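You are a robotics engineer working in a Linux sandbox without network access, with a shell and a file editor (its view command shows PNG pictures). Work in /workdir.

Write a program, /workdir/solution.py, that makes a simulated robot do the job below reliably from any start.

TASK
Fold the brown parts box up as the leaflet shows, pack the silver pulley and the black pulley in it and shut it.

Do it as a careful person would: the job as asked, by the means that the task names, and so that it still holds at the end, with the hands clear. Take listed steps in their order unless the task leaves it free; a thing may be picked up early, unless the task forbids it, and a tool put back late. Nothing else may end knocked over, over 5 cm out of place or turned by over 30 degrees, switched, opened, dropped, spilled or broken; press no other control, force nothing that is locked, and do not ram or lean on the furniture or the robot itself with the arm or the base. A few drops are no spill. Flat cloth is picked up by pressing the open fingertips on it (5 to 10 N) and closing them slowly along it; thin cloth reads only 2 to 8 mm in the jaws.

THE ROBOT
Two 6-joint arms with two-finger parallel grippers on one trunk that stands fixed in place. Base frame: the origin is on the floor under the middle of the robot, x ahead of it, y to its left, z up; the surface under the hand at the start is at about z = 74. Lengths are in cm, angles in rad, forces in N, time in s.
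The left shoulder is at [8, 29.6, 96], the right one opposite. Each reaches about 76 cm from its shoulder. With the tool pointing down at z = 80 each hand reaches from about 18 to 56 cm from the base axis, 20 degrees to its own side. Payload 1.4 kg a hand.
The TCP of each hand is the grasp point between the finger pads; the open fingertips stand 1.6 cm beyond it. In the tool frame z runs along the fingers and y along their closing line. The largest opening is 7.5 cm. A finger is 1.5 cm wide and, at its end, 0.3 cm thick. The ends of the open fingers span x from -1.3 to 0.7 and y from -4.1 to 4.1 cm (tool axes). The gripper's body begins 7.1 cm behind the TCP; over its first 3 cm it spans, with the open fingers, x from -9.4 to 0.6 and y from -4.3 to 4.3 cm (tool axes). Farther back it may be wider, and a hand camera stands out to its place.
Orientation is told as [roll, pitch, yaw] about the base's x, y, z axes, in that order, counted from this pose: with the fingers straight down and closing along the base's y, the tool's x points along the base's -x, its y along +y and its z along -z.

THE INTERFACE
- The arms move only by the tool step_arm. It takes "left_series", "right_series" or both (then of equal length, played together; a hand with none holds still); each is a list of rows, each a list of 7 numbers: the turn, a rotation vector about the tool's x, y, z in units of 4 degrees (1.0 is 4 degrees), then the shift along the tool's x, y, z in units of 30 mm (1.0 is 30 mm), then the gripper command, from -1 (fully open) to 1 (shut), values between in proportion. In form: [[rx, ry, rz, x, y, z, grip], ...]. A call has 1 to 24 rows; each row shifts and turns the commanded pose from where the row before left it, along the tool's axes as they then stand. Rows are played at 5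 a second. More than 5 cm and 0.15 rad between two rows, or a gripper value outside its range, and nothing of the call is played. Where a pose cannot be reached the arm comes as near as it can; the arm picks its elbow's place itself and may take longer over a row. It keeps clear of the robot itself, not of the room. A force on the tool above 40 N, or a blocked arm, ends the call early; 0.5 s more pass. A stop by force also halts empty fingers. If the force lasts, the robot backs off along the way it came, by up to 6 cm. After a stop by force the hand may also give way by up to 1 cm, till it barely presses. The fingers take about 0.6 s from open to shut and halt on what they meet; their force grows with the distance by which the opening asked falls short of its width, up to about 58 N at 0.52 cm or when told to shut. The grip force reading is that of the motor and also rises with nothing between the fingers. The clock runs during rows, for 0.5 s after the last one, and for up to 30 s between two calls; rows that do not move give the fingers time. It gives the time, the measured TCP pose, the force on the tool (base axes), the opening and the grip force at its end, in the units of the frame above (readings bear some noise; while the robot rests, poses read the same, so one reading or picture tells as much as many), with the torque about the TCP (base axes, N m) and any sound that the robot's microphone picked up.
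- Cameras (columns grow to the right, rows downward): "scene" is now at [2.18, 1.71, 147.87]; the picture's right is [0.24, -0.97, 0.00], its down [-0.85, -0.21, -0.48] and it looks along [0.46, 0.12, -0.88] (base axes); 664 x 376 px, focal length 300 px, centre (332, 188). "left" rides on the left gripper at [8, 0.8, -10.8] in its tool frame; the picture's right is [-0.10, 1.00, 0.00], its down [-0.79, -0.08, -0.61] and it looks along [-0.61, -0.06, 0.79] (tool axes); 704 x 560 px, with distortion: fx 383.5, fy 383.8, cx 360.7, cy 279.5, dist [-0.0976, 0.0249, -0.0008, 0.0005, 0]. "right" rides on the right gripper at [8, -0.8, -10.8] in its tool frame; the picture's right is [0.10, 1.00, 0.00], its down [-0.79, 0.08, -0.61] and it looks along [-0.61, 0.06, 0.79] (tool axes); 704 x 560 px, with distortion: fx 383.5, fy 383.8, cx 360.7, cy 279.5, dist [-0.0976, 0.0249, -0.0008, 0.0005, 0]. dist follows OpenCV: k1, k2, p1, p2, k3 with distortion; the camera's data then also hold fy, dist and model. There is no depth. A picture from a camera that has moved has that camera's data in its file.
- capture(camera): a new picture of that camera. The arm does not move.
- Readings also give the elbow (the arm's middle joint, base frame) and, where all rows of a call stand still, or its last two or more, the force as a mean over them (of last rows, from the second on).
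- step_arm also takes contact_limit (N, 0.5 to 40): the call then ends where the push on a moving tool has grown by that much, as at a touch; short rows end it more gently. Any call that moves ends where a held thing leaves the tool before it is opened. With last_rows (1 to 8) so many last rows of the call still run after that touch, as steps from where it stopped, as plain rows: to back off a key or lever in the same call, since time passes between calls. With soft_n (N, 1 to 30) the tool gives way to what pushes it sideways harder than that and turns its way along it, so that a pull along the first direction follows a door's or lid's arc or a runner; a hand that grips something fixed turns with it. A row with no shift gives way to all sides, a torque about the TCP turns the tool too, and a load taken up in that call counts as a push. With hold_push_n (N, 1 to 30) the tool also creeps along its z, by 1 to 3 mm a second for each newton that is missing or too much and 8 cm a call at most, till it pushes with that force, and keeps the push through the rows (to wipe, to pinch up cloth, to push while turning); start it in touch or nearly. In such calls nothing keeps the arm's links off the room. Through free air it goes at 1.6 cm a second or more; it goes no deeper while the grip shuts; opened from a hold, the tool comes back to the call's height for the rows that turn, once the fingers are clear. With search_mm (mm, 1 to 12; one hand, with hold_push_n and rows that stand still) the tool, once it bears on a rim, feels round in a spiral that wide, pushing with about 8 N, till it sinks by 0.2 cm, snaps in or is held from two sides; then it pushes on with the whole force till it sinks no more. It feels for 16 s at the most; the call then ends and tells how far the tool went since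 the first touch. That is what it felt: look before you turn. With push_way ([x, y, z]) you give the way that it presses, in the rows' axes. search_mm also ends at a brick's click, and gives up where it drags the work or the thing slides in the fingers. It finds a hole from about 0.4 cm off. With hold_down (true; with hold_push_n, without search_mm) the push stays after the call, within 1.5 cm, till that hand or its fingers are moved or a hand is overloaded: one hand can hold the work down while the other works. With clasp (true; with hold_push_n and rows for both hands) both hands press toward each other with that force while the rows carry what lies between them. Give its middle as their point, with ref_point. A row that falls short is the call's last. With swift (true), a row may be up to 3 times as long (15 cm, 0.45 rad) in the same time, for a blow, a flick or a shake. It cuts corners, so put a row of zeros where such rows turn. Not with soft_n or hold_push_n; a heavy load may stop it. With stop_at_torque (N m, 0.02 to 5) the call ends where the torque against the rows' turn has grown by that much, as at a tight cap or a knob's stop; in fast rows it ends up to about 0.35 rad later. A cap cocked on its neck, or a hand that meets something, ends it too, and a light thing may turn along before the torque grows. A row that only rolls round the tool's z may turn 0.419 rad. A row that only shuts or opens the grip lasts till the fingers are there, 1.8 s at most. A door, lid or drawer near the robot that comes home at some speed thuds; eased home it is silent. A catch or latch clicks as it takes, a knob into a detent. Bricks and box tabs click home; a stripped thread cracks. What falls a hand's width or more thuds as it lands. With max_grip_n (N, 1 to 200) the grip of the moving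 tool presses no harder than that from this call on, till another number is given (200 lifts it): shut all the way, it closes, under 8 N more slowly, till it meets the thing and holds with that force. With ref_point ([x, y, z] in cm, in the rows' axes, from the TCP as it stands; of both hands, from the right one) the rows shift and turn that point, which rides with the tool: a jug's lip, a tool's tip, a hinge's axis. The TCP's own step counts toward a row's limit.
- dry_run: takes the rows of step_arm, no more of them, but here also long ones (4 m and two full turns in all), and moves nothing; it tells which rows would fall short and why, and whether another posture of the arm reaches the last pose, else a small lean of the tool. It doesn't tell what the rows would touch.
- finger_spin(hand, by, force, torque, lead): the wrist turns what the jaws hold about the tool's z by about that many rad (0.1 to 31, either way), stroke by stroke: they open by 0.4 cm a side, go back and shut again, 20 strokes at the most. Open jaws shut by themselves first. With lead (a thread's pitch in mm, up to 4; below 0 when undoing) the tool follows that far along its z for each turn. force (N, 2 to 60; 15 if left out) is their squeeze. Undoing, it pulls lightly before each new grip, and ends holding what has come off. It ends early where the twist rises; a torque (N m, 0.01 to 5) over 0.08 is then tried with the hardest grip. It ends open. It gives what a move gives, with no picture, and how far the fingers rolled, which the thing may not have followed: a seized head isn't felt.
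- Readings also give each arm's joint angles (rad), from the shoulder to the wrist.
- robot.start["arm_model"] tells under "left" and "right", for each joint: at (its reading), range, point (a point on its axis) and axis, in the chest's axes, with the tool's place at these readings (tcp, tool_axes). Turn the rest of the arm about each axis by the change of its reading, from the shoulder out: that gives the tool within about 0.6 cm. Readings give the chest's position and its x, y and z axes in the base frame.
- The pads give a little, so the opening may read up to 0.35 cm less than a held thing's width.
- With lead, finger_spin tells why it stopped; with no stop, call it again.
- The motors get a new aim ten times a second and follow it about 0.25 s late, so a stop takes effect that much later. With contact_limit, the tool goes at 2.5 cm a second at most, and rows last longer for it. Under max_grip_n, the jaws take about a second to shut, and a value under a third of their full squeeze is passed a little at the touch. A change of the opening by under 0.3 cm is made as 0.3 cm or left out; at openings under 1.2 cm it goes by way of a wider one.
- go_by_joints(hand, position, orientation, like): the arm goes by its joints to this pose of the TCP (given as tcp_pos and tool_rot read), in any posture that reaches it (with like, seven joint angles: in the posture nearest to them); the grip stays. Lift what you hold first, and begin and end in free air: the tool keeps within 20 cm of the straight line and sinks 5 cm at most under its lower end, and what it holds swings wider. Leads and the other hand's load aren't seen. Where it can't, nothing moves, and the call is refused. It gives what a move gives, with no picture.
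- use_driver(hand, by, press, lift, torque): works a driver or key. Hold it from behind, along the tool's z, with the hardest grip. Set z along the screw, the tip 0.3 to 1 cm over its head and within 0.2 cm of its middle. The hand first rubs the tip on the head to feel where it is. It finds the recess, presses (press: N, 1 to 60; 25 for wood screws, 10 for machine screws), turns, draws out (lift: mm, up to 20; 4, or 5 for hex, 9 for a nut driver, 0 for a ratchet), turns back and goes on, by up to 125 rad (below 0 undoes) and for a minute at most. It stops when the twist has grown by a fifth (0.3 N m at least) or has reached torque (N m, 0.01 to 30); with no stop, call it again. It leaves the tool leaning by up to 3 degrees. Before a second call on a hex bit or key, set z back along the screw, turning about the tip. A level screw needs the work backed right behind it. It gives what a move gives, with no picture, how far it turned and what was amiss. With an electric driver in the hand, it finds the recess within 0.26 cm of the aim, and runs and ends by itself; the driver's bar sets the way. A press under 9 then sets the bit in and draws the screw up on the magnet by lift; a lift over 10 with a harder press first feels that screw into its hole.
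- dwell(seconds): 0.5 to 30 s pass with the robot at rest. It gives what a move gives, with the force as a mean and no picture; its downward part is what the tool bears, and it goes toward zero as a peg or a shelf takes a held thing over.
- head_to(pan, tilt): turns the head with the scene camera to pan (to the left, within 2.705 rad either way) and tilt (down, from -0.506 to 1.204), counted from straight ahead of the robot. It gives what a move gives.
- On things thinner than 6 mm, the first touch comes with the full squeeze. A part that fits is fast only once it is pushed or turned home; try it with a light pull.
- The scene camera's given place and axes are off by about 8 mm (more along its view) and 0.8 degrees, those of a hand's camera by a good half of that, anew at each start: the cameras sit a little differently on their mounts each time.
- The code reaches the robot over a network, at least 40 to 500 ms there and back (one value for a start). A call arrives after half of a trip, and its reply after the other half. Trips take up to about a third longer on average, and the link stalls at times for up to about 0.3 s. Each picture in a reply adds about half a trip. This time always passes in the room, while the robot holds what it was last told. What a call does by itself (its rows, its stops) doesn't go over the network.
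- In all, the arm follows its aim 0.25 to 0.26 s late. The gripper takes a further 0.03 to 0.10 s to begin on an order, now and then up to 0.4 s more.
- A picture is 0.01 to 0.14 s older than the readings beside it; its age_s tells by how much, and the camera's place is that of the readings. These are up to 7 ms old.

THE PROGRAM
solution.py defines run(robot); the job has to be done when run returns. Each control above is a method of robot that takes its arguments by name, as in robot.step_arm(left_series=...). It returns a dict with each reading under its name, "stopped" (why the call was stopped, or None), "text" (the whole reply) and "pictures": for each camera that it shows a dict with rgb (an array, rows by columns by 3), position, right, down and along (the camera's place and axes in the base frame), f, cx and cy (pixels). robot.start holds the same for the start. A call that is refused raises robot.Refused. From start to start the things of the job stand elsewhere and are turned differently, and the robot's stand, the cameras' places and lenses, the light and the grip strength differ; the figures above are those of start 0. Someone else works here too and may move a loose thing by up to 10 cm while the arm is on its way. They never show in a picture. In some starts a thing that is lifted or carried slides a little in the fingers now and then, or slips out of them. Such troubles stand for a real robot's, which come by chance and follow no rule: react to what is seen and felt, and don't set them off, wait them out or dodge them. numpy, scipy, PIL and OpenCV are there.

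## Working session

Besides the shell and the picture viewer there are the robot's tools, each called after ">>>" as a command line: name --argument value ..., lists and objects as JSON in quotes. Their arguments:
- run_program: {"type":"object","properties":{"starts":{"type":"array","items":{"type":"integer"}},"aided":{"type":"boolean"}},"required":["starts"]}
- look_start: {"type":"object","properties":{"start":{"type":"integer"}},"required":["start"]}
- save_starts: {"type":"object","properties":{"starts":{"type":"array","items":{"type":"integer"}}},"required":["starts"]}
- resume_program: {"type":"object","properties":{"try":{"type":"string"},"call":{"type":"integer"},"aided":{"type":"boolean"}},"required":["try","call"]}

Start 0 reads:
clock: 0.0
left_tcp_pos: [31.11, 24.11, 95.11]
left_tool_rot: [-0.007, 0.0, 0.0]
left_ft_force: [-0.9, 0.9, 0.1]
left_moment: [0.02, 0.0, -0.05]
left_width: 7.5
left_gripper_force: 0.1
left_joint angles: [0.194, 0.117, 0.0, 1.817, 1.208, 1.564, 0.194]
left_elbow: [11.0, 29.0, 122.19]
right_tcp_pos: [29.65, -40.69, 98.09]
right_tool_rot: [-0.012, 0.004, 0.0]
right_ft_force: [0.0, 0.2, -0.2]
right_moment: [-0.01, -0.02, 0.0]
right_width: 7.5
right_gripper_force: 0.0
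right_joint angles: [-0.358, 0.105, 0.0, 1.712, 1.325, 1.583, -0.358]
right_elbow: [10.5, -31.7, 122.31]
chest position: [0.01, 0.02, 96.0]
chest axes: [[1.0, 0.0004, 0.0], [-0.0004, 1.0, 0.0], [0.0, 0.0, 1.0]]
head pan, tilt: [0.246, 1.073]
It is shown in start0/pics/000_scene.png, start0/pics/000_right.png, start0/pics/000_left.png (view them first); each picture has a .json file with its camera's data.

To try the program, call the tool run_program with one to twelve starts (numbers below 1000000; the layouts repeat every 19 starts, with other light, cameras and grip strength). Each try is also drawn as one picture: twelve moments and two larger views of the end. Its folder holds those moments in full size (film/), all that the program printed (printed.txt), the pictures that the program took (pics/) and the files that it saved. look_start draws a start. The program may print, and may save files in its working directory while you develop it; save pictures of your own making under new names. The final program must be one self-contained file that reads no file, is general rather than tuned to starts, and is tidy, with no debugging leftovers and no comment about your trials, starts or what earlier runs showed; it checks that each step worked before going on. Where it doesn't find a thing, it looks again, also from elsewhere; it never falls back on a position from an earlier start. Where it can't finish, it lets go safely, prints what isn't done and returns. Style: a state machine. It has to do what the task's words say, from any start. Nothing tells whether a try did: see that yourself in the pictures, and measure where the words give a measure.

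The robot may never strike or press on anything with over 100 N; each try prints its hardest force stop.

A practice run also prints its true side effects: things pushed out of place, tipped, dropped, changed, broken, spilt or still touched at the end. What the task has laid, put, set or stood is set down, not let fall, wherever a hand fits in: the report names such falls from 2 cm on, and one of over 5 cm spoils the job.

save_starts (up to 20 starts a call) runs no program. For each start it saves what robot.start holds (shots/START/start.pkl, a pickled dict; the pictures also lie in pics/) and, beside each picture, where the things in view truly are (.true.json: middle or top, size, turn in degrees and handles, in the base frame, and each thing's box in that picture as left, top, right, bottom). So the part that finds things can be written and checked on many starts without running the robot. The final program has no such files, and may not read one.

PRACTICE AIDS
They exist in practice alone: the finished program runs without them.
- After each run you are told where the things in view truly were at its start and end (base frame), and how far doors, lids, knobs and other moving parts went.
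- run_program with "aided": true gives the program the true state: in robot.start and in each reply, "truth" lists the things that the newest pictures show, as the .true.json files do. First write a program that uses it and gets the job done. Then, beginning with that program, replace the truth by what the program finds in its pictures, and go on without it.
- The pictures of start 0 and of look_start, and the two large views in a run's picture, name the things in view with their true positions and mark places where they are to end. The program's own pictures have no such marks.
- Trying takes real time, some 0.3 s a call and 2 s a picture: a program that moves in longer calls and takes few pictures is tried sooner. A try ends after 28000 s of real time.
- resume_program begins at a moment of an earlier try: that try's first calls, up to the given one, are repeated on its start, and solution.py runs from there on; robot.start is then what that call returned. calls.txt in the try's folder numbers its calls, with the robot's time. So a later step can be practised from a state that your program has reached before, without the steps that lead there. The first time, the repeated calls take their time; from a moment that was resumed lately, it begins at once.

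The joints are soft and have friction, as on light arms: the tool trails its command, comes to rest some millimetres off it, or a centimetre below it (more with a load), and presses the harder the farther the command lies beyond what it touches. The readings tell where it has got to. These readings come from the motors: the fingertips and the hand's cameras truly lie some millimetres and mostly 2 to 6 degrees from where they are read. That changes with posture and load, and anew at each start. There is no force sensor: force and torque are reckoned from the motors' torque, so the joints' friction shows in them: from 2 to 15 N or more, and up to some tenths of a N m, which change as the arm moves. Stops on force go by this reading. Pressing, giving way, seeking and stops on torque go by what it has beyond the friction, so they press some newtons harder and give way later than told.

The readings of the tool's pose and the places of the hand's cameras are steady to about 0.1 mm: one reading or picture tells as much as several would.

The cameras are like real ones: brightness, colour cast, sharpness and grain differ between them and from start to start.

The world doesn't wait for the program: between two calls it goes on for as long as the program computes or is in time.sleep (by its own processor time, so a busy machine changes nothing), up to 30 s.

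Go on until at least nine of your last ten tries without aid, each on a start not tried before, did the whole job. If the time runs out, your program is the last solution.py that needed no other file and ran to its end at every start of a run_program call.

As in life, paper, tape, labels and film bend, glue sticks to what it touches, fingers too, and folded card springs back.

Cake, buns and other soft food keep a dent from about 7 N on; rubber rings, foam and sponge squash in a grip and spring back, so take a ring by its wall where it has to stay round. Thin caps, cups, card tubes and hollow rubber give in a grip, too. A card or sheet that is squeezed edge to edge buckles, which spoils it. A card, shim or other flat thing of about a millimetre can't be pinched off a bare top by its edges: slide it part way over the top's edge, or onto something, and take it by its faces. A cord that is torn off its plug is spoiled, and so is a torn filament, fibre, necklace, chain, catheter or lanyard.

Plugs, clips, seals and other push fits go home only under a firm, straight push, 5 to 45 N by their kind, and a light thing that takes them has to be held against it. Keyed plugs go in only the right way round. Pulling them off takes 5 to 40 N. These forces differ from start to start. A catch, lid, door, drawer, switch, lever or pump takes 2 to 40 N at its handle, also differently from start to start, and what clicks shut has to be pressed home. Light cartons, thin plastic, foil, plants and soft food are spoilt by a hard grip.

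```bash
cd /workdir; ls -laR . | head -50; cat start0/pics/*.json; nproc; free -g; python3 -c "import sys; print(sys.version)"; pip list 2>/dev/null
```

```text
.:
total 16
drwxr-xr-x  4 agent agent 4096 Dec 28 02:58 .
drwxr-xr-x 22 root  root  4096 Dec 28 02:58 ..
drwxr-xr-x  2 agent agent 4096 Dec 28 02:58 pics
drwxr-xr-x  3 agent agent 4096 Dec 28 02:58 start0

./pics:
total 8
drwxr-xr-x 2 agent agent 4096 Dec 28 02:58 .
drwxr-xr-x 4 agent agent 4096 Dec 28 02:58 ..

./start0:
total 12
drwxr-xr-x 3 agent agent 4096 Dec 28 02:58 .
drwxr-xr-x 4 agent agent 4096 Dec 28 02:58 ..
drwxr-xr-x 2 agent agent 4096 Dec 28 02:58 pics

./start0/pics:
total 1440
drwxr-xr-x 2 agent agent   4096 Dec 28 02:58 .
drwxr-xr-x 3 agent agent   4096 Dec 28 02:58 ..
-rw-r--r-- 1 agent agent    273 Jan  1  1970 000_left.json
-rw-r--r-- 1 agent agent 574469 Jan  1  1970 000_left.png
-rw-r--r-- 1 agent agent    277 Jan  1  1970 000_right.json
-rw-r--r-- 1 agent agent 481217 Jan  1  1970 000_right.png
-rw-r--r-- 1 agent agent    194 Jan  1  1970 000_scene.json
-rw-r--r-- 1 agent agent 390000 Jan  1  1970 000_scene.png
{"position": [23.11, 24.98, 105.9], "right": [0.0992, 0.995, -0.0041], "down": [0.7874, -0.076, 0.6117], "along": [0.6083, -0.064, -0.7911], "f": 383.5, "cx": 360.7, "cy": 279.5, "fy": 383.8, "dist": [-0.0976, 0.0249, -0.0008, 0.0005, 0], "model": "radial", "age_s": 0.039}{"position": [21.69, -41.34, 108.93], "right": [-0.0968, 0.9953, -0.0089], "down": [0.7895, 0.0822, 0.6083], "along": [0.6062, 0.0518, -0.7937], "f": 383.5, "cx": 360.7, "cy": 279.5, "fy": 383.8, "dist": [-0.0976, 0.0249, -0.0008, 0.0005, 0], "model": "radial", "age_s": 0.055}{"position": [2.18, 1.71, 147.87], "right": [0.2447, -0.9696, 0.0], "down": [-0.8517, -0.2149, -0.4779], "along": [0.4633, 0.1169, -0.8784],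 "f": 299.7, "cx": 332.0, "cy": 188.0, "age_s": 0.053}2
               total        used        free      shared  buff/cache   available
Mem:               3           0           3           0           0           3
Swap:              0           0           0
3.13.15 (main, Aug  5 2026, 12:25:43) [GCC 15.3.0]
```

View /workdir/start0/pics/000_scene.png

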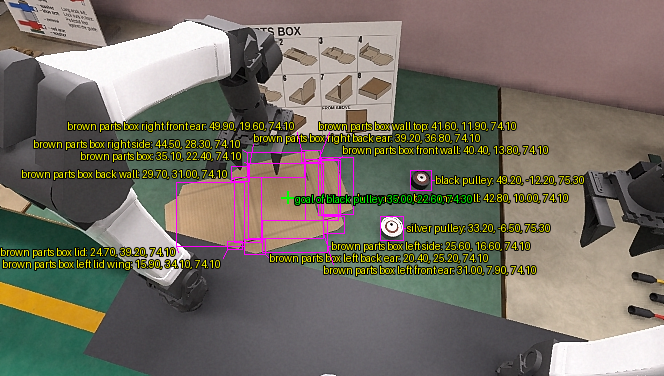

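View /workdir/start0/pics/000_right.png

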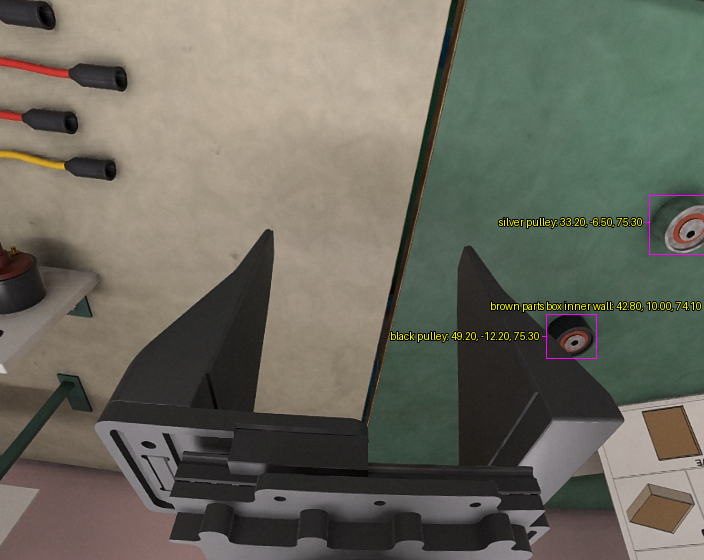

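View /workdir/start0/pics/000_left.png

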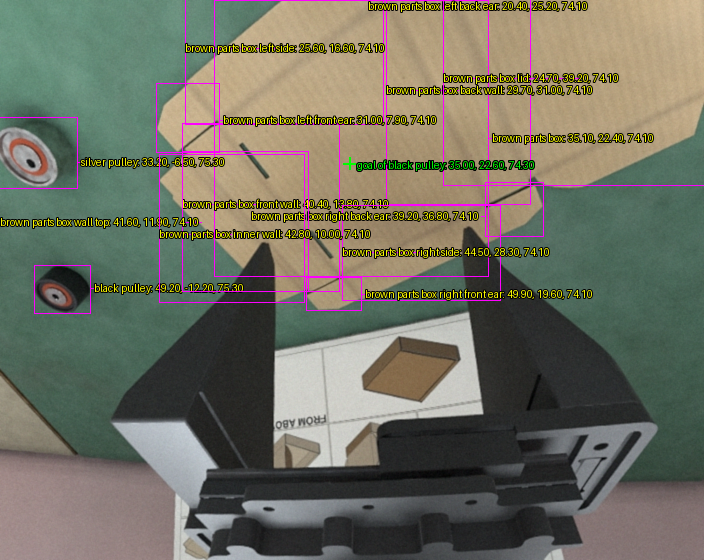

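>>> save_starts --starts '[0,1,2,3,4,5,6,7,8,9,10,11,12,13,14,15,16,17,18]'

```text
shots/0: start.pkl, pics/000_scene.true.json, pics/000_right.true.json, pics/000_left.true.json
shots/1: start.pkl, pics/000_scene.true.json, pics/000_right.true.json, pics/000_left.true.json
shots/2: start.pkl, pics/000_scene.true.json, pics/000_right.true.json, pics/000_left.true.json
shots/3: start.pkl, pics/000_scene.true.json, pics/000_right.true.json, pics/000_left.true.json
shots/4: start.pkl, pics/000_scene.true.json, pics/000_right.true.json, pics/000_left.true.json
shots/5: start.pkl, pics/000_scene.true.json, pics/000_right.true.json, pics/000_left.true.json
shots/6: start.pkl, pics/000_scene.true.json, pics/000_right.true.json, pics/000_left.true.json
shots/7: start.pkl, pics/000_scene.true.json, pics/000_right.true.json, pics/000_left.true.json
shots/8: start.pkl, pics/000_scene.true.json, pics/000_right.true.json, pics/000_left.true.json
shots/9: start.pkl, pics/000_scene.true.json, pics/000_right.true.json, pics/000_left.true.json
shots/10: start.pkl, pics/000_scene.true.json, pics/000_right.true.json, pics/000_left.true.json
shots/11: start.pkl, pics/000_scene.true.json, pics/000_right.true.json, pics/000_left.true.json
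shots/12: start.pkl, pics/000_scene.true.json, pics/000_right.true.json, pics/000_left.true.json
shots/13: start.pkl, pics/000_scene.true.json, pics/000_right.true.json, pics/000_left.true.json
shots/14: start.pkl, pics/000_scene.true.json, pics/000_right.true.json, pics/000_left.true.json
shots/15: start.pkl, pics/000_scene.true.json, pics/000_right.true.json, pics/000_left.true.json
shots/16: start.pkl, pics/000_scene.true.json, pics/000_right.true.json, pics/000_left.true.json
shots/17: start.pkl, pics/000_scene.true.json, pics/000_right.true.json, pics/000_left.true.json
shots/18: start.pkl, pics/000_scene.true.json, pics/000_right.true.json, pics/000_left.true.json
```

```bash
cd /workdir; ls shots/0 shots/0/pics; cat shots/0/pics/000_scene.true.json; python3 -c "
import pickle,pprint
d=pickle.load(open('shots/0/start.pkl','rb'))
for k,v in d.items():
    if k=='pictures':
        for c,p in v.items(): print(c,{a:(b if a!='rgb' else b.shape) for a,b in p.items()})
    else: print(k); pprint.pprint(v,width=200)
"; python3 -c "import numpy, scipy, cv2, PIL; print(numpy.__version__, scipy.__version__, cv2.__version__, PIL.__version__)"; python3 -c "import matplotlib" ; python3 -c "import mujoco"; which gcc g++
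```

```text
shots/0:
pics
start.pkl

shots/0/pics:
000_left.json
000_left.png
000_left.true.json
000_right.json
000_right.png
000_right.true.json
000_scene.json
000_scene.png
000_scene.true.json
{"time_s": 0.0, "things": [{"name": "brown parts box", "centre": [35.1, 22.4, 74.1], "size": [18.3, 16.3, 0.3], "yaw": 32.0, "tilt": 0, "foot_top_z": [74.0, 74.3], "box": [248, 163, 323, 238]}, {"name": "silver pulley", "centre": [33.2, -6.5, 75.3], "size": [5.4, 5.4, 2.6], "yaw": 21.0, "tilt": 0, "foot_top_z": [74.0, 76.6], "box": [380, 216, 403, 240]}, {"name": "brown parts box inside", "top": [35.0, 22.6, 74.3], "size": [15.6, 12.6], "yaw": 32.0}, {"name": "black pulley", "centre": [49.2, -12.2, 75.3], "size": [5.0, 5.0, 2.6], "yaw": -178.0, "tilt": 0, "foot_top_z": [74.0, 76.6], "box": [410, 170, 431, 190]}, {"name": "brown parts box back wall", "centre": [29.7, 31.0, 74.1], "moves": "turns", "axis": [0.85, 0.53, 0.0], "pivot": [30.8, 29.4, 74.1], "now": -0.0, "shut_open": [90.0, 0.0], "box": [234, 177, 261, 242]}, {"name": "brown parts box left side", "centre": [25.6, 16.6, 74.1], "moves": "turns", "axis": [-0.53, 0.85, 0.0], "pivot": [27.3, 17.6, 74.1], "now": 0.0, "shut_open": [90.0, 0.0], "box": [262, 220, 327, 252]}, {"name": "brown parts box left back ear", "centre": [20.4, 25.2, 74.1], "handles": [[20.2, 27.0, 74.1]], "moves": "turns", "axis": [0.85, 0.53, 0.0], "pivot": [21.5, 23.2, 74.1], "now": 0.0, "shut_open": [90.0, 0.0], "box": [244, 239, 265, 254]}, {"name": "brown parts box front wall", "centre": [40.4, 13.8, 74.1], "moves": "turns", "axis": [-0.85, -0.53, 0.0], "pivot": [39.4, 15.5, 74.1], "now": -0.0, "shut_open": [90.0, 0.0], "box": [305, 159, 338, 220]}, {"name": "brown parts box right side", "centre": [44.5, 28.3, 74.1], "moves": "turns", "axis": [0.53,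 -0.85, 0.0], "pivot": [42.9, 27.3, 74.1], "now": 0.0, "shut_open": [90.0, 0.0], "box": [247, 152, 304, 177]}, {"name": "brown parts box right back ear", "centre": [39.2, 36.8, 74.1], "handles": [[38.0, 38.0, 74.1]], "moves": "turns", "axis": [0.85, 0.53, 0.0], "pivot": [40.5, 35.0, 74.1], "now": 0.0, "shut_open": [90.0, 0.0], "box": [231, 166, 249, 181]}, {"name": "brown parts box wall top", "centre": [41.6, 11.9, 74.1], "moves": "turns", "axis": [-0.85, -0.53, 0.0], "pivot": [41.4, 12.2, 74.1], "now": 0.0, "shut_open": [90.0, 0.0], "box": [318, 160, 340, 215]}, {"name": "brown parts box left front ear", "centre": [31.0, 7.9, 74.1], "handles": [[32.7, 6.8, 74.1]], "moves": "turns", "axis": [-0.85, -0.53, 0.0], "pivot": [29.7, 9.9, 74.1], "now": 0.0, "shut_open": [90.0, 0.0], "box": [323, 216, 344, 233]}, {"name": "brown parts box lid", "centre": [24.7, 39.2, 74.1], "moves": "turns", "axis": [0.85, 0.53, 0.0], "pivot": [28.7, 32.7, 74.1], "now": 0.0, "shut_open": [90.0, 0.0], "box": [176, 182, 244, 246]}, {"name": "brown parts box left lid wing", "centre": [15.9, 34.1, 74.1], "handles": [[14.8, 34.4, 74.1]], "moves": "turns", "axis": [-0.53, 0.85, 0.0], "pivot": [17.3, 34.6, 74.1], "now": 0.0, "shut_open": [90.0, 0.0], "box": [227, 241, 242, 249]}, {"name": "brown parts box inner wall", "centre": [42.8, 10.0, 74.1], "handles": [[43.4, 9.0, 74.1]], "moves": "turns", "axis": [-0.85, -0.53, 0.0], "pivot": [41.8, 11.6, 74.1], "now": 0.0, "shut_open": [90.0, 0.0], "box": [321, 157, 353, 214]}, {"name": "brown parts box right front ear", "centre": [49.9, 19.6, 74.1], "handles": [[50.5, 17.8, 74.1]], "moves": "turns", "axis": [-0.85, -0.53, 0.0], "pivot": [48.7, 21.7, 74.1], "now": 0.0, "shut_open": [90.0, 0.0], "box": [301, 150, 320, 162]}]}stopped
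None
text
('clock: 0.0\n'
 'left_tcp_pos: [31.11, 24.11, 95.11]\n'
 'left_tool_rot: [-0.007, 0.0, 0.0]\n'
 'left_ft_force: [-0.9, 0.9, 0.1]\n'
 'left_moment: [0.02, 0.0, -0.05]\n'
 'left_width: 7.5\n'
 'left_gripper_force: 0.1\n'
 'left_joint angles: [0.194, 0.117, 0.0, 1.817, 1.208, 1.564, 0.194]\n'
 'left_elbow: [11.0, 29.0, 122.19]\n'
 'right_tcp_pos: [29.65, -40.69, 98.09]\n'
 'right_tool_rot: [-0.012, 0.004, 0.0]\n'
 'right_ft_force: [0.0, 0.2, -0.2]\n'
 'right_moment: [-0.01, -0.02, 0.0]\n'
 'right_width: 7.5\n'
 'right_gripper_force: 0.0\n'
 'right_joint angles: [-0.358, 0.105, 0.0, 1.712, 1.325, 1.583, -0.358]\n'
 'right_elbow: [10.5, -31.7, 122.31]\n'
 'chest position: [0.01, 0.02, 96.0]\n'
 'chest axes: [[1.0, 0.0004, 0.0], [-0.0004, 1.0, 0.0], [0.0, 0.0, 1.0]]\n'
 'head pan, tilt: [0.246, 1.073]')
clock
0.0
left_tcp_pos
[31.11, 24.11, 95.11]
left_tool_rot
[-0.007, 0.0, 0.0]
left_ft_force
[-0.9, 0.9, 0.1]
left_moment
[0.02, 0.0, -0.05]
left_width
7.5
left_gripper_force
0.1
left_joint angles
[0.194, 0.117, 0.0, 1.817, 1.208, 1.564, 0.194]
left_elbow
[11.0, 29.0, 122.19]
right_tcp_pos
[29.65, -40.69, 98.09]
right_tool_rot
[-0.012, 0.004, 0.0]
right_ft_force
[0.0, 0.2, -0.2]
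right_moment
[-0.01, -0.02, 0.0]
right_width
7.5
right_gripper_force
0.0
right_joint angles
[-0.358, 0.105, 0.0, 1.712, 1.325, 1.583, -0.358]
right_elbow
[10.5, -31.7, 122.31]
chest position
[0.01, 0.02, 96.0]
chest axes
[[1.0, 0.0004, 0.0], [-0.0004, 1.0, 0.0], [0.0, 0.0, 1.0]]
head pan, tilt
[0.246, 1.073]
scene {'position': array([  2.18,   1.71, 147.87]), 'right': array([ 0.2447, -0.9696,  0.    ]), 'down': array([-0.8517, -0.2149, -0.4779]), 'along': array([ 0.4633,  0.1169, -0.8784]), 'f': 299.7, 'cx': 332.0, 'cy': 188.0, 'age_s': 0.053, 'rgb': (376, 664, 3)}
right {'position': array([ 21.69, -41.34, 108.93]), 'right': array([-0.0968,  0.9953, -0.0089]), 'down': array([0.7895, 0.0822, 0.6083]), 'along': array([ 0.6062,  0.0518, -0.7937]), 'f': 383.5, 'cx': 360.7, 'cy': 279.5, 'fy': 383.8, 'dist': array([-0.0976,  0.0249, -0.0008,  0.0005,  0.    ]), 'model': 'radial', 'age_s': 0.055, 'rgb': (560, 704, 3)}
left {'position': array([ 23.11,  24.98, 105.9 ]), 'right': array([ 0.0992,  0.995 , -0.0041]), 'down': array([ 0.7874, -0.076 ,  0.6117]), 'along': array([ 0.6083, -0.064 , -0.7911]), 'f': 383.5, 'cx': 360.7, 'cy': 279.5, 'fy': 383.8, 'dist': array([-0.0976,  0.0249, -0.0008,  0.0005,  0.    ]), 'model': 'radial', 'age_s': 0.039, 'rgb': (560, 704, 3)}
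arm_model
{'left': {'at': [0.19408, 0.11624, 0.0, 1.81724, 1.20759, 1.56469, 0.19303],
          'axis': [[0.0, 0.0, -1.0], [0.1929, 0.9812, 0.0], [0.0, 0.0, 0.0], [0.1929, 0.9812, 0.0], [0.1929, 0.9812, 0.0], [0.9812, -0.1929, 0.0006], [0.0006, 0.0062, 1.0]],
          'point': [[6.0, 30.0, -4.09], [7.96, 29.61, 0.0], [7.96, 29.61, 0.0], [10.96, 29.02, 26.22], [35.53, 24.19, 23.14], [39.41, 23.43, 15.74], [35.53, 24.17, 12.21]],
          'range': [[-2.58309, 3.01942], [-1.53589, 2.05949], [0.0, 0.0], [0.03491, 3.05433], [-1.53589, 1.53589], [0.03491, 3.10669], [-2.05949, 2.05949]],
          'slides': [False, False, False, False, False, False, False],
          'tcp': [31.12, 24.1, -0.89],
          'tool_axes': [[-1.0, 0.0011, 0.0006], [0.0011, 1.0, -0.0062], [-0.0006, -0.0062, -1.0]]},
 'right': {'at': [-0.35814, 0.10507, 0.0, 1.71217, 1.32418, 1.58301, -0.35779],
           'axis': [[0.0, 0.0, 1.0], [0.3506, 0.9365, 0.0], [0.0, 0.0, 0.0], [0.3506, 0.9365, 0.0], [0.3506, 0.9365, 0.0], [-0.9365, 0.3506, -0.0002], [-0.0041, -0.0114, -0.9999]],
           'point': [[6.0, -30.0, -4.09], [7.87, -30.7, 0.0], [7.87, -30.7, 0.0], [10.47, -31.67, 26.25], [34.09, -40.51, 26.1], [37.79, -41.9, 18.7], [34.07, -40.55, 15.17]],
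           'range': [[-2.58309, 3.01942], [-1.53589, 2.05949], [0.0, 0.0], [0.03491, 3.05433], [-1.53589, 1.53589], [0.03491, 3.10669], [-2.05949, 2.05949]],
           'slides': [False, False, False, False, False, False, False],
           'tcp': [29.62, -40.7, 2.09],
           'tool_axes': [[-1.0, 0.0004, 0.0041], [0.0003, 0.9999, -0.0114], [-0.0041, -0.0114, -0.9999]]}}
2.3.5 1.16.1 4.12.0 12.3.0Traceback (most recent call last):
  File "<string>", line 1, in <module>
    import matplotlib
ModuleNotFoundError: No module named 'matplotlib'
which: no gcc in (/usr/local/sbin:/usr/local/bin:/usr/sbin:/usr/bin:/sbin:/bin)
which: no g++ in (/usr/local/sbin:/usr/local/bin:/usr/sbin:/usr/bin:/sbin:/bin)
```

```bash
cd /workdir; mkdir -p w; python3 -c "
from PIL import Image
import numpy as np
for k in range(2):
    im=Image.new('RGB',(664*3,376*4))
    for j,i in enumerate(range(k*10,min(19,k*10+10))):
        im.paste(Image.open(f'shots/{i}/pics/000_scene.png'),((j%3)*664,(j//3)*376))
    im.save(f'w/m{k}.png')
"
```

```text
(no output)
```

View /workdir/w/m0.png

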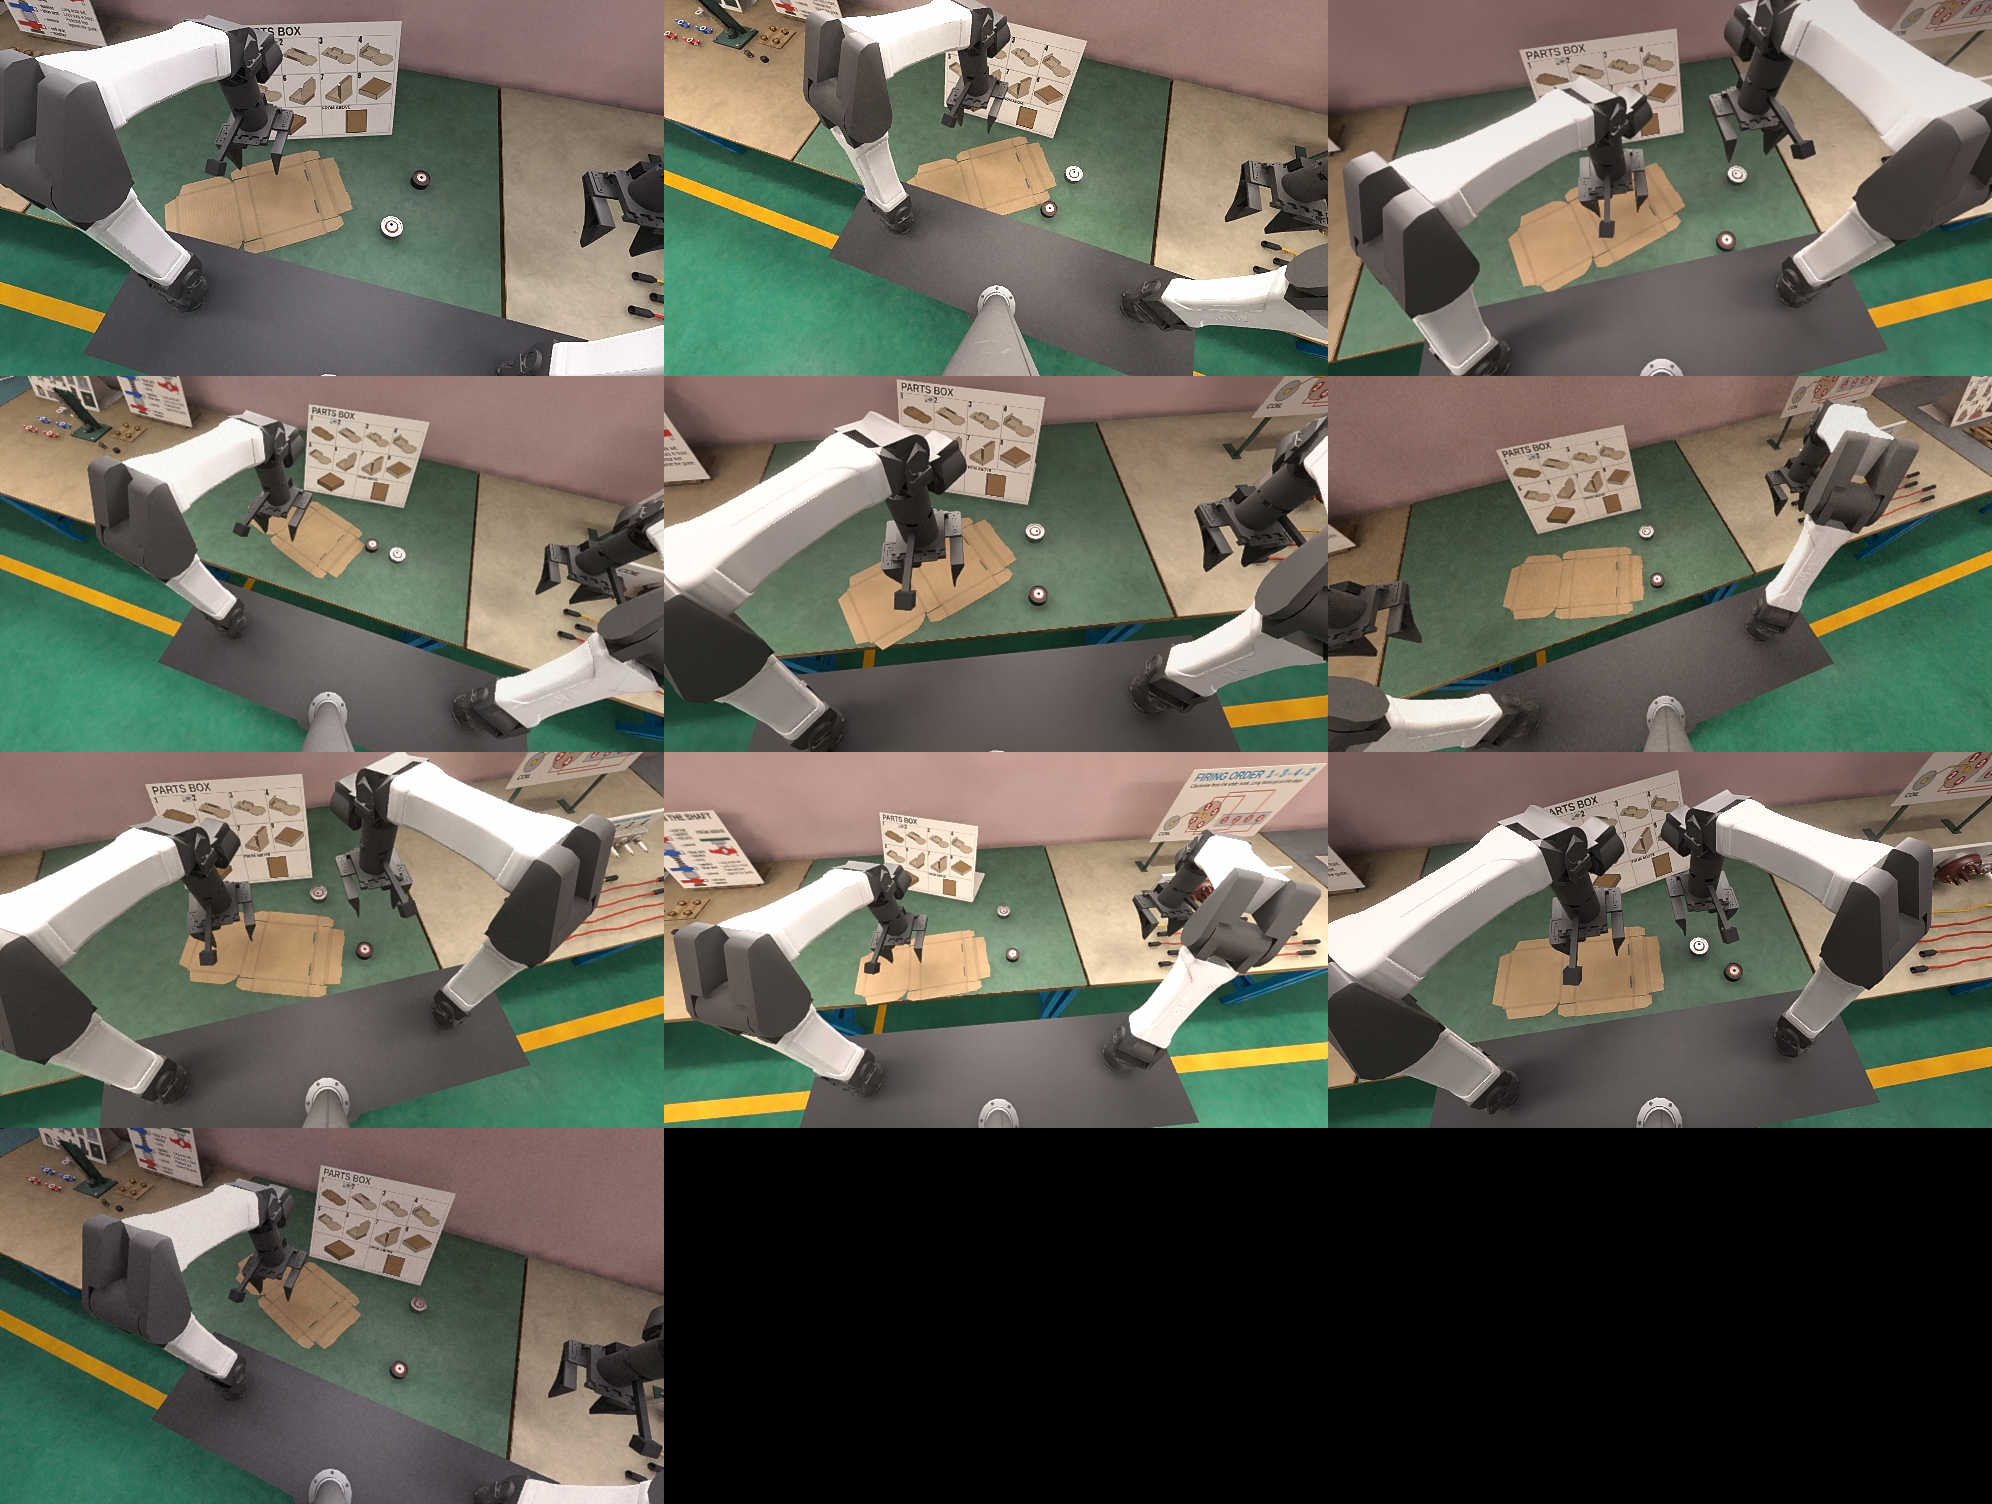

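View /workdir/w/m1.png

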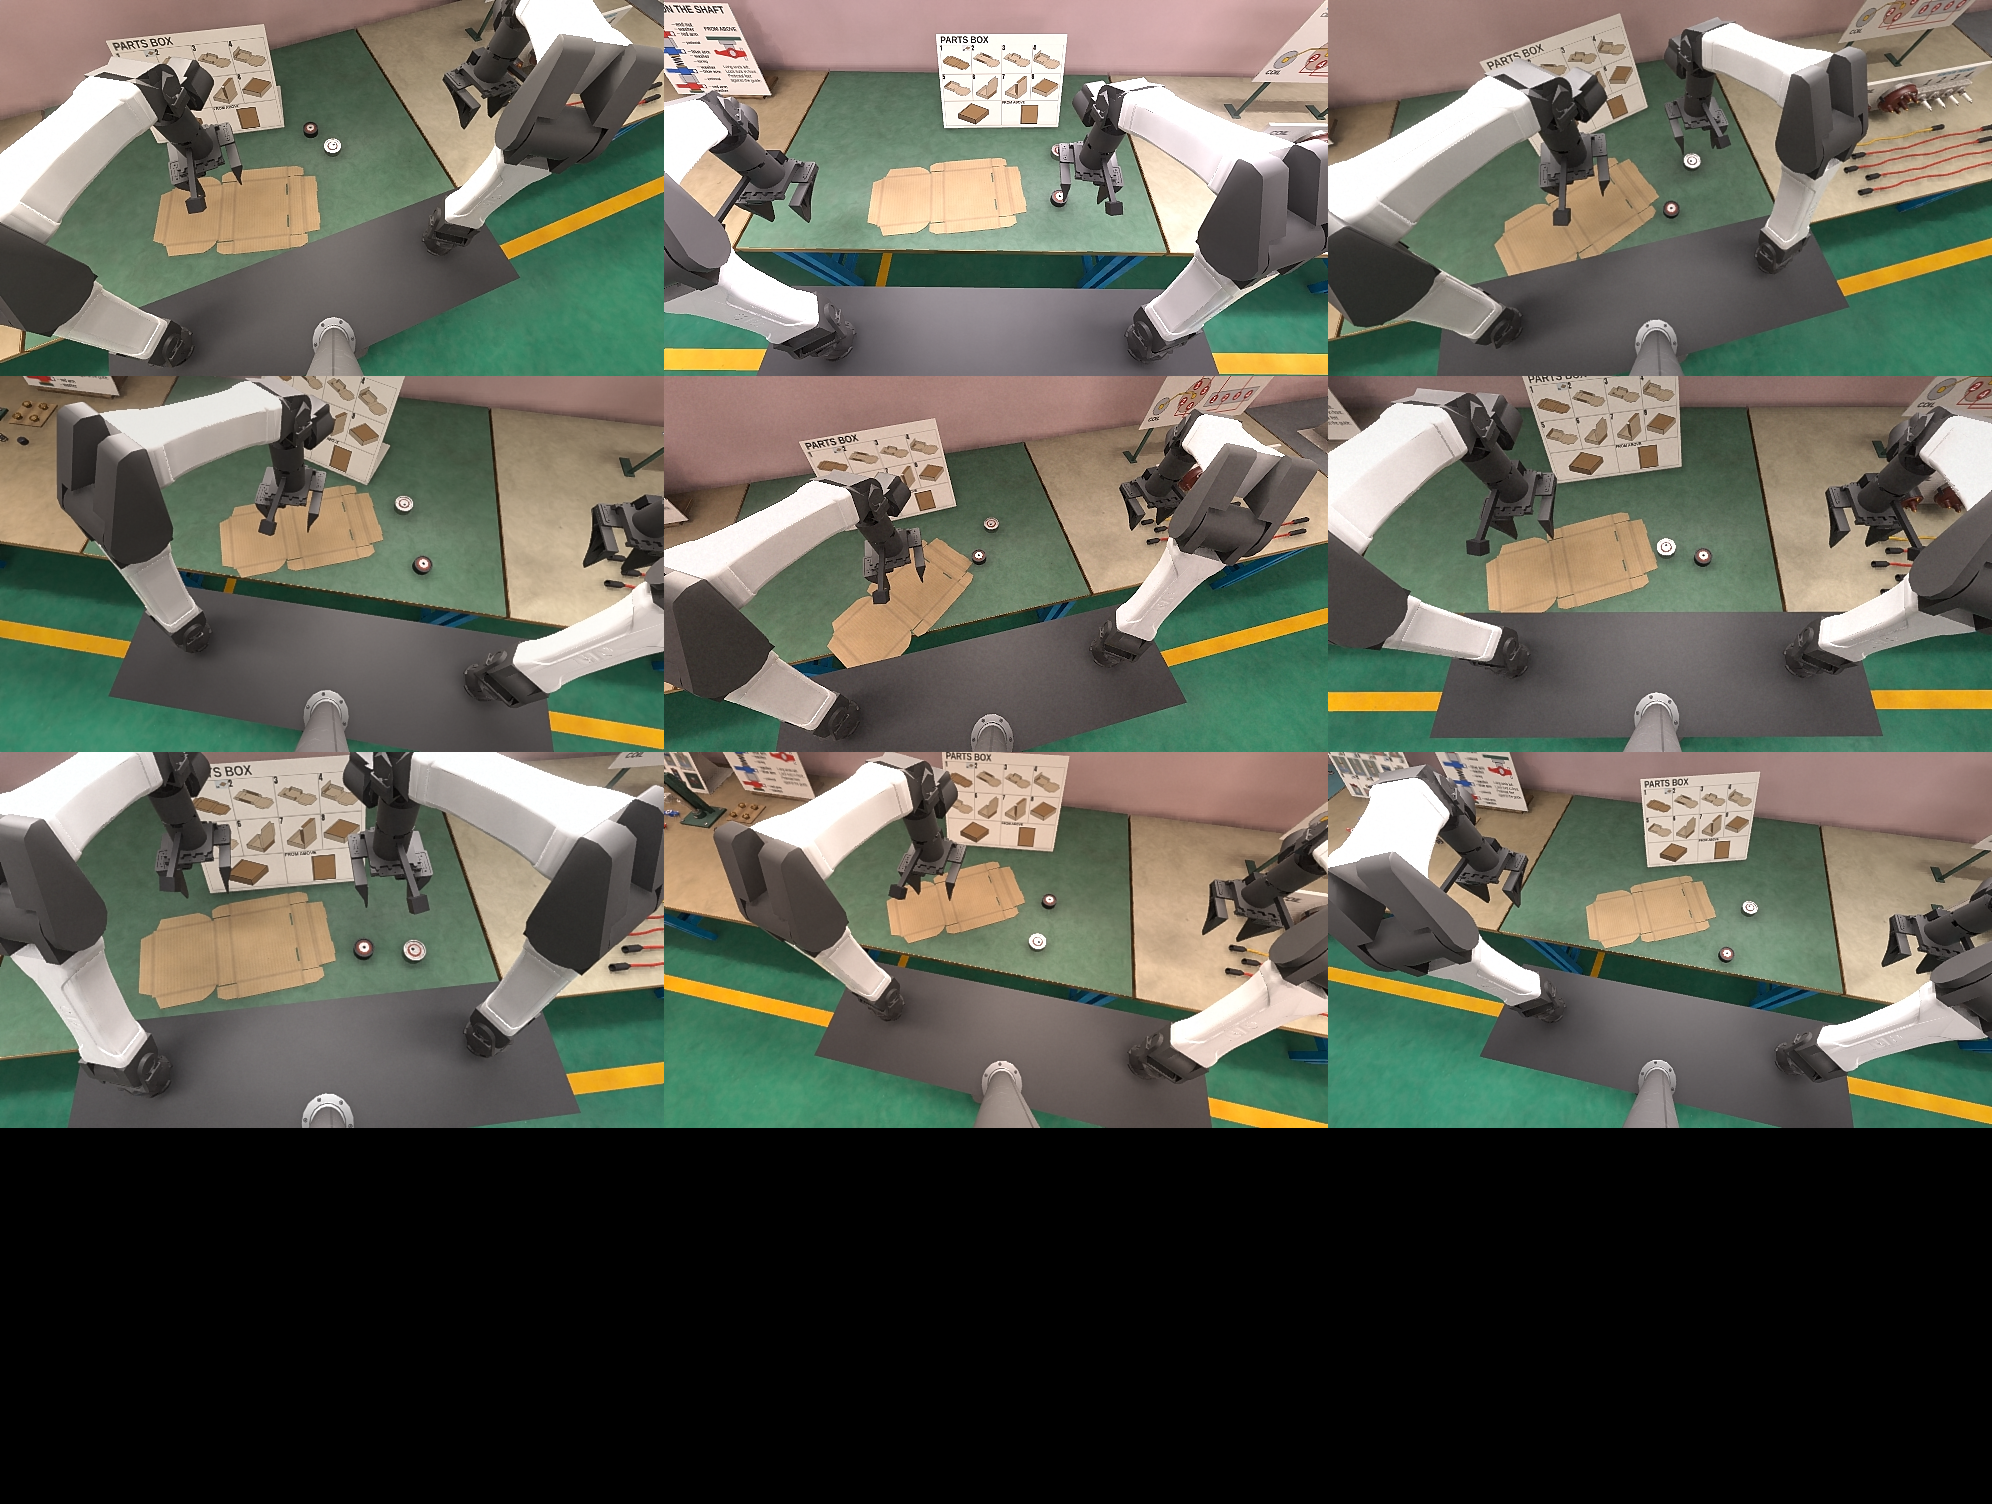

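```bash
cd /workdir; python3 -c "
import importlib.metadata as m
for d in m.distributions(): print(d.metadata['Name'], d.version)
"; python3 -c "
import json,glob
for i in range(19):
    T={}
    for c in ['scene','left','right']:
        for t in json.load(open(f'shots/{i}/pics/000_{c}.true.json'))['things']: T[t['name']]=t
    b=T.get('brown parts box'); ins=T.get('brown parts box inside')
    print(i,b['centre'],b['size'],b['yaw'],ins and ins['size'],[(n,T[n]['centre'],T[n]['size']) for n in T if not n.startswith('brown parts box')])
"
```

```text
opencv-python-headless 4.12.0.88
PyOpenGL 3.1.10
scipy 1.16.1
pillow 12.3.0
fsspec 2024.12.0
numpy 2.3.5
absl-py 2.2.2
glfw 2.10.0
mujoco 3.10.0
etils 1.12.0
typing_extensions 4.15.0
importlib_resources 6.4.4
zipp 3.21.0
0 [35.1, 22.4, 74.1] [18.3, 16.3, 0.3] 32.0 [15.6, 12.6] [('silver pulley', [33.2, -6.5, 75.3], [5.4, 5.4, 2.6]), ('black pulley', [49.2, -12.2, 75.3], [5.0, 5.0, 2.6])]
1 [31.8, 11.0, 74.1] [18.3, 16.3, 0.3] 36.0 [15.6, 12.6] [('silver pulley', [39.4, -11.3, 75.3], [5.4, 5.4, 2.6]), ('black pulley', [25.5, -6.8, 75.3], [5.0, 5.0, 2.6]), ('leaflet', [61.4, 19.2, 87.3], [42.0, 19.3, 26.5])]
2 [37.2, 2.9, 74.1] [18.3, 16.3, 0.3] 18.0 [15.6, 12.6] [('silver pulley', [39.9, -32.5, 75.3], [5.4, 5.4, 2.6]), ('black pulley', [21.5, -23.1, 75.3], [5.0, 5.0, 2.6])]
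3 [46.7, 22.5, 74.1] [18.3, 16.3, 0.3] -20.0 [15.6, 12.6] [('silver pulley', [47.9, -7.9, 75.3], [5.4, 5.4, 2.6]), ('black pulley', [49.1, 1.6, 75.3], [5.0, 5.0, 2.6])]
4 [45.0, 7.9, 74.1] [18.3, 16.3, 0.3] 27.0 [15.6, 12.6] [('silver pulley', [52.7, -17.1, 75.3], [5.4, 5.4, 2.6]), ('black pulley', [32.8, -14.7, 75.3], [5.0, 5.0, 2.6])]
5 [40.6, 9.6, 74.1] [18.3, 16.3, 0.3] -15.0 [15.6, 12.6] [('silver pulley', [52.7, -13.5, 75.3], [5.4, 5.4, 2.6]), ('black pulley', [32.7, -10.7, 75.3], [5.0, 5.0, 2.6])]
6 [34.8, 3.3, 74.1] [18.3, 16.3, 0.3] -19.0 [15.6, 12.6] [('silver pulley', [51.8, -10.0, 75.3], [5.4, 5.4, 2.6]), ('black pulley', [29.3, -18.9, 75.3], [5.0, 5.0, 2.6])]
7 [42.1, 16.7, 74.1] [18.3, 16.3, 0.3] 5.0 [15.6, 12.6] [('silver pulley', [63.1, -7.9, 75.3], [5.4, 5.4, 2.6]), ('black pulley', [42.4, -9.2, 75.3], [5.0, 5.0, 2.6])]
8 [34.2, 10.2, 74.1] [18.3, 16.3, 0.3] -3.0 [15.6, 12.6] [('silver pulley', [35.8, -18.1, 75.3], [5.4, 5.4, 2.6]), ('black pulley', [26.7, -26.0, 75.3], [5.0, 5.0, 2.6])]
9 [41.4, 28.2, 74.1] [18.3, 16.3, 0.3] -21.0 [15.6, 12.6] [('silver pulley', [54.1, -6.5, 75.3], [5.4, 5.4, 2.6]), ('black pulley', [30.1, -6.8, 75.3], [5.0, 5.0, 2.6])]
10 [34.3, 7.8, 74.1] [18.3, 16.3, 0.3] -15.0 [15.6, 12.6] [('silver pulley', [45.6, -18.9, 75.3], [5.4, 5.4, 2.6]), ('black pulley', [54.8, -14.5, 75.3], [5.0, 5.0, 2.6])]
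11 [47.7, 7.2, 74.1] [18.3, 16.3, 0.3] 7.0 [15.6, 12.6] [('silver pulley', [63.7, -22.3, 75.3], [5.4, 5.4, 2.6]), ('black pulley', [45.5, -20.2, 75.3], [5.0, 5.0, 2.6])]
12 [34.1, 8.9, 74.1] [18.3, 16.3, 0.3] 23.0 [15.6, 12.6] [('silver pulley', [41.7, -22.8, 75.3], [5.4, 5.4, 2.6]), ('black pulley', [27.2, -12.0, 75.3], [5.0, 5.0, 2.6])]
13 [43.9, 8.9, 74.1] [18.3, 16.3, 0.3] 21.0 [15.6, 12.6] [('silver pulley', [53.9, -14.5, 75.3], [5.4, 5.4, 2.6]), ('black pulley', [34.9, -20.8, 75.3], [5.0, 5.0, 2.6])]
14 [40.2, 14.4, 74.1] [18.3, 16.3, 0.3] 39.0 [15.6, 12.6] [('silver pulley', [57.5, -13.5, 75.3], [5.4, 5.4, 2.6]), ('black pulley', [45.1, -6.3, 75.3], [5.0, 5.0, 2.6])]
15 [35.3, 18.1, 74.1] [18.3, 16.3, 0.3] 17.0 [15.6, 12.6] [('silver pulley', [37.5, -2.6, 75.3], [5.4, 5.4, 2.6]), ('black pulley', [34.7, -13.1, 75.3], [5.0, 5.0, 2.6])]
16 [35.3, 11.9, 74.1] [18.3, 16.3, 0.3] 6.0 [15.6, 12.6] [('silver pulley', [28.3, -24.5, 75.3], [5.4, 5.4, 2.6]), ('black pulley', [30.3, -12.4, 75.3], [5.0, 5.0, 2.6])]
17 [50.0, 20.9, 74.1] [18.3, 16.3, 0.3] 29.0 [15.6, 12.6] [('silver pulley', [35.3, -3.9, 75.3], [5.4, 5.4, 2.6]), ('black pulley', [51.8, -5.8, 75.3], [5.0, 5.0, 2.6])]
18 [50.8, 7.2, 74.1] [18.3, 16.3, 0.3] 24.0 [15.6, 12.6] [('silver pulley', [54.7, -22.9, 75.3], [5.4, 5.4, 2.6]), ('black pulley', [34.8, -15.9, 75.3], [5.0, 5.0, 2.6])]
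```

```bash
cd /workdir; cat > w/lib0.py <<'EOF'
import numpy as np, math, pickle, json
from scipy.spatial.transform import Rotation as Rot
R0 = np.diag([-1., 1., -1.])
def rpy2R(r): return Rot.from_euler('xyz', r).as_matrix() @ R0
def R2rpy(R): return Rot.from_matrix(R @ R0).as_euler('xyz')
def pose(rd, h): return np.array(rd[h+'_tcp_pos'], float), rpy2R(rd[h+'_tool_rot'])
def rows_to(p, R, p1, R1, grip, step=3.0, astep=0.12, nmin=1):
    rv = Rot.from_matrix(R.T @ R1).as_rotvec()
    n = max(nmin, int(math.ceil(np.linalg.norm(p1-p)/step)), int(math.ceil(np.linalg.norm(rv)/astep)))
    rows = []; Rk = R.copy(); dR = Rot.from_rotvec(rv/n).as_matrix()
    for k in range(n):
        d = Rk.T @ (p1-p)/n
        rows.append([*(rv/n/math.radians(4)), *(d/3.0), grip]); Rk = Rk @ dR
    return [[float(v) for v in r] for r in rows]
EOF
cat w/lib0.py > solution.py; cat >> solution.py <<'EOF'
def run(robot):
    rd = robot.start
    print(json.dumps(rd.get('truth')))
    cmd = {h: pose(rd, h) for h in ('left','right')}
    def go(h, p1, rpy, grip=-1):
        p1 = np.array(p1, float); R1 = rpy2R(rpy)
        rows = rows_to(*cmd[h], p1, R1, grip)
        for i in range(0, len(rows), 24):
            r = robot.step_arm(**{h+'_series': rows[i:i+24]})
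        cmd[h] = (p1, R1)
        print(h, p1, rpy, '->', r[h+'_tcp_pos'], r[h+'_tool_rot'], r['stopped'], list(r['pictures']))
        return r
    r = go('left', [40, 15, 100], [0, -0.5, 0])
    print(r['text'])
    r = robot.capture(camera='left')
    print(r['text'])
    r = go('left', [58, 8, 98], [0, -0.7, 0]); robot.capture(camera='left')
    r = go('left', [66, 10, 100], [0, -0.9, 0]); robot.capture(camera='left')
    r = go('left', [66, -2, 100], [0, -0.9, 0]); robot.capture(camera='left')
    r = go('left', [66, -10, 100], [0, -0.9, 0]); robot.capture(camera='left')
    r = go('left', [45, 10, 100], [0, 0.3, 0]); robot.capture(camera='left')
    r = go('left', [45, 2, 88], [0, 0.3, 0]); robot.capture(camera='left')
    r = go('left', [42, 25, 88], [0, 0.3, 0]); robot.capture(camera='left')
    r = go('left', [30, 45, 98], [0, 0, 0])
    r = robot.capture(camera='scene')
    print(json.dumps(r.get('truth')))
EOF
```

```text
(no output)
```

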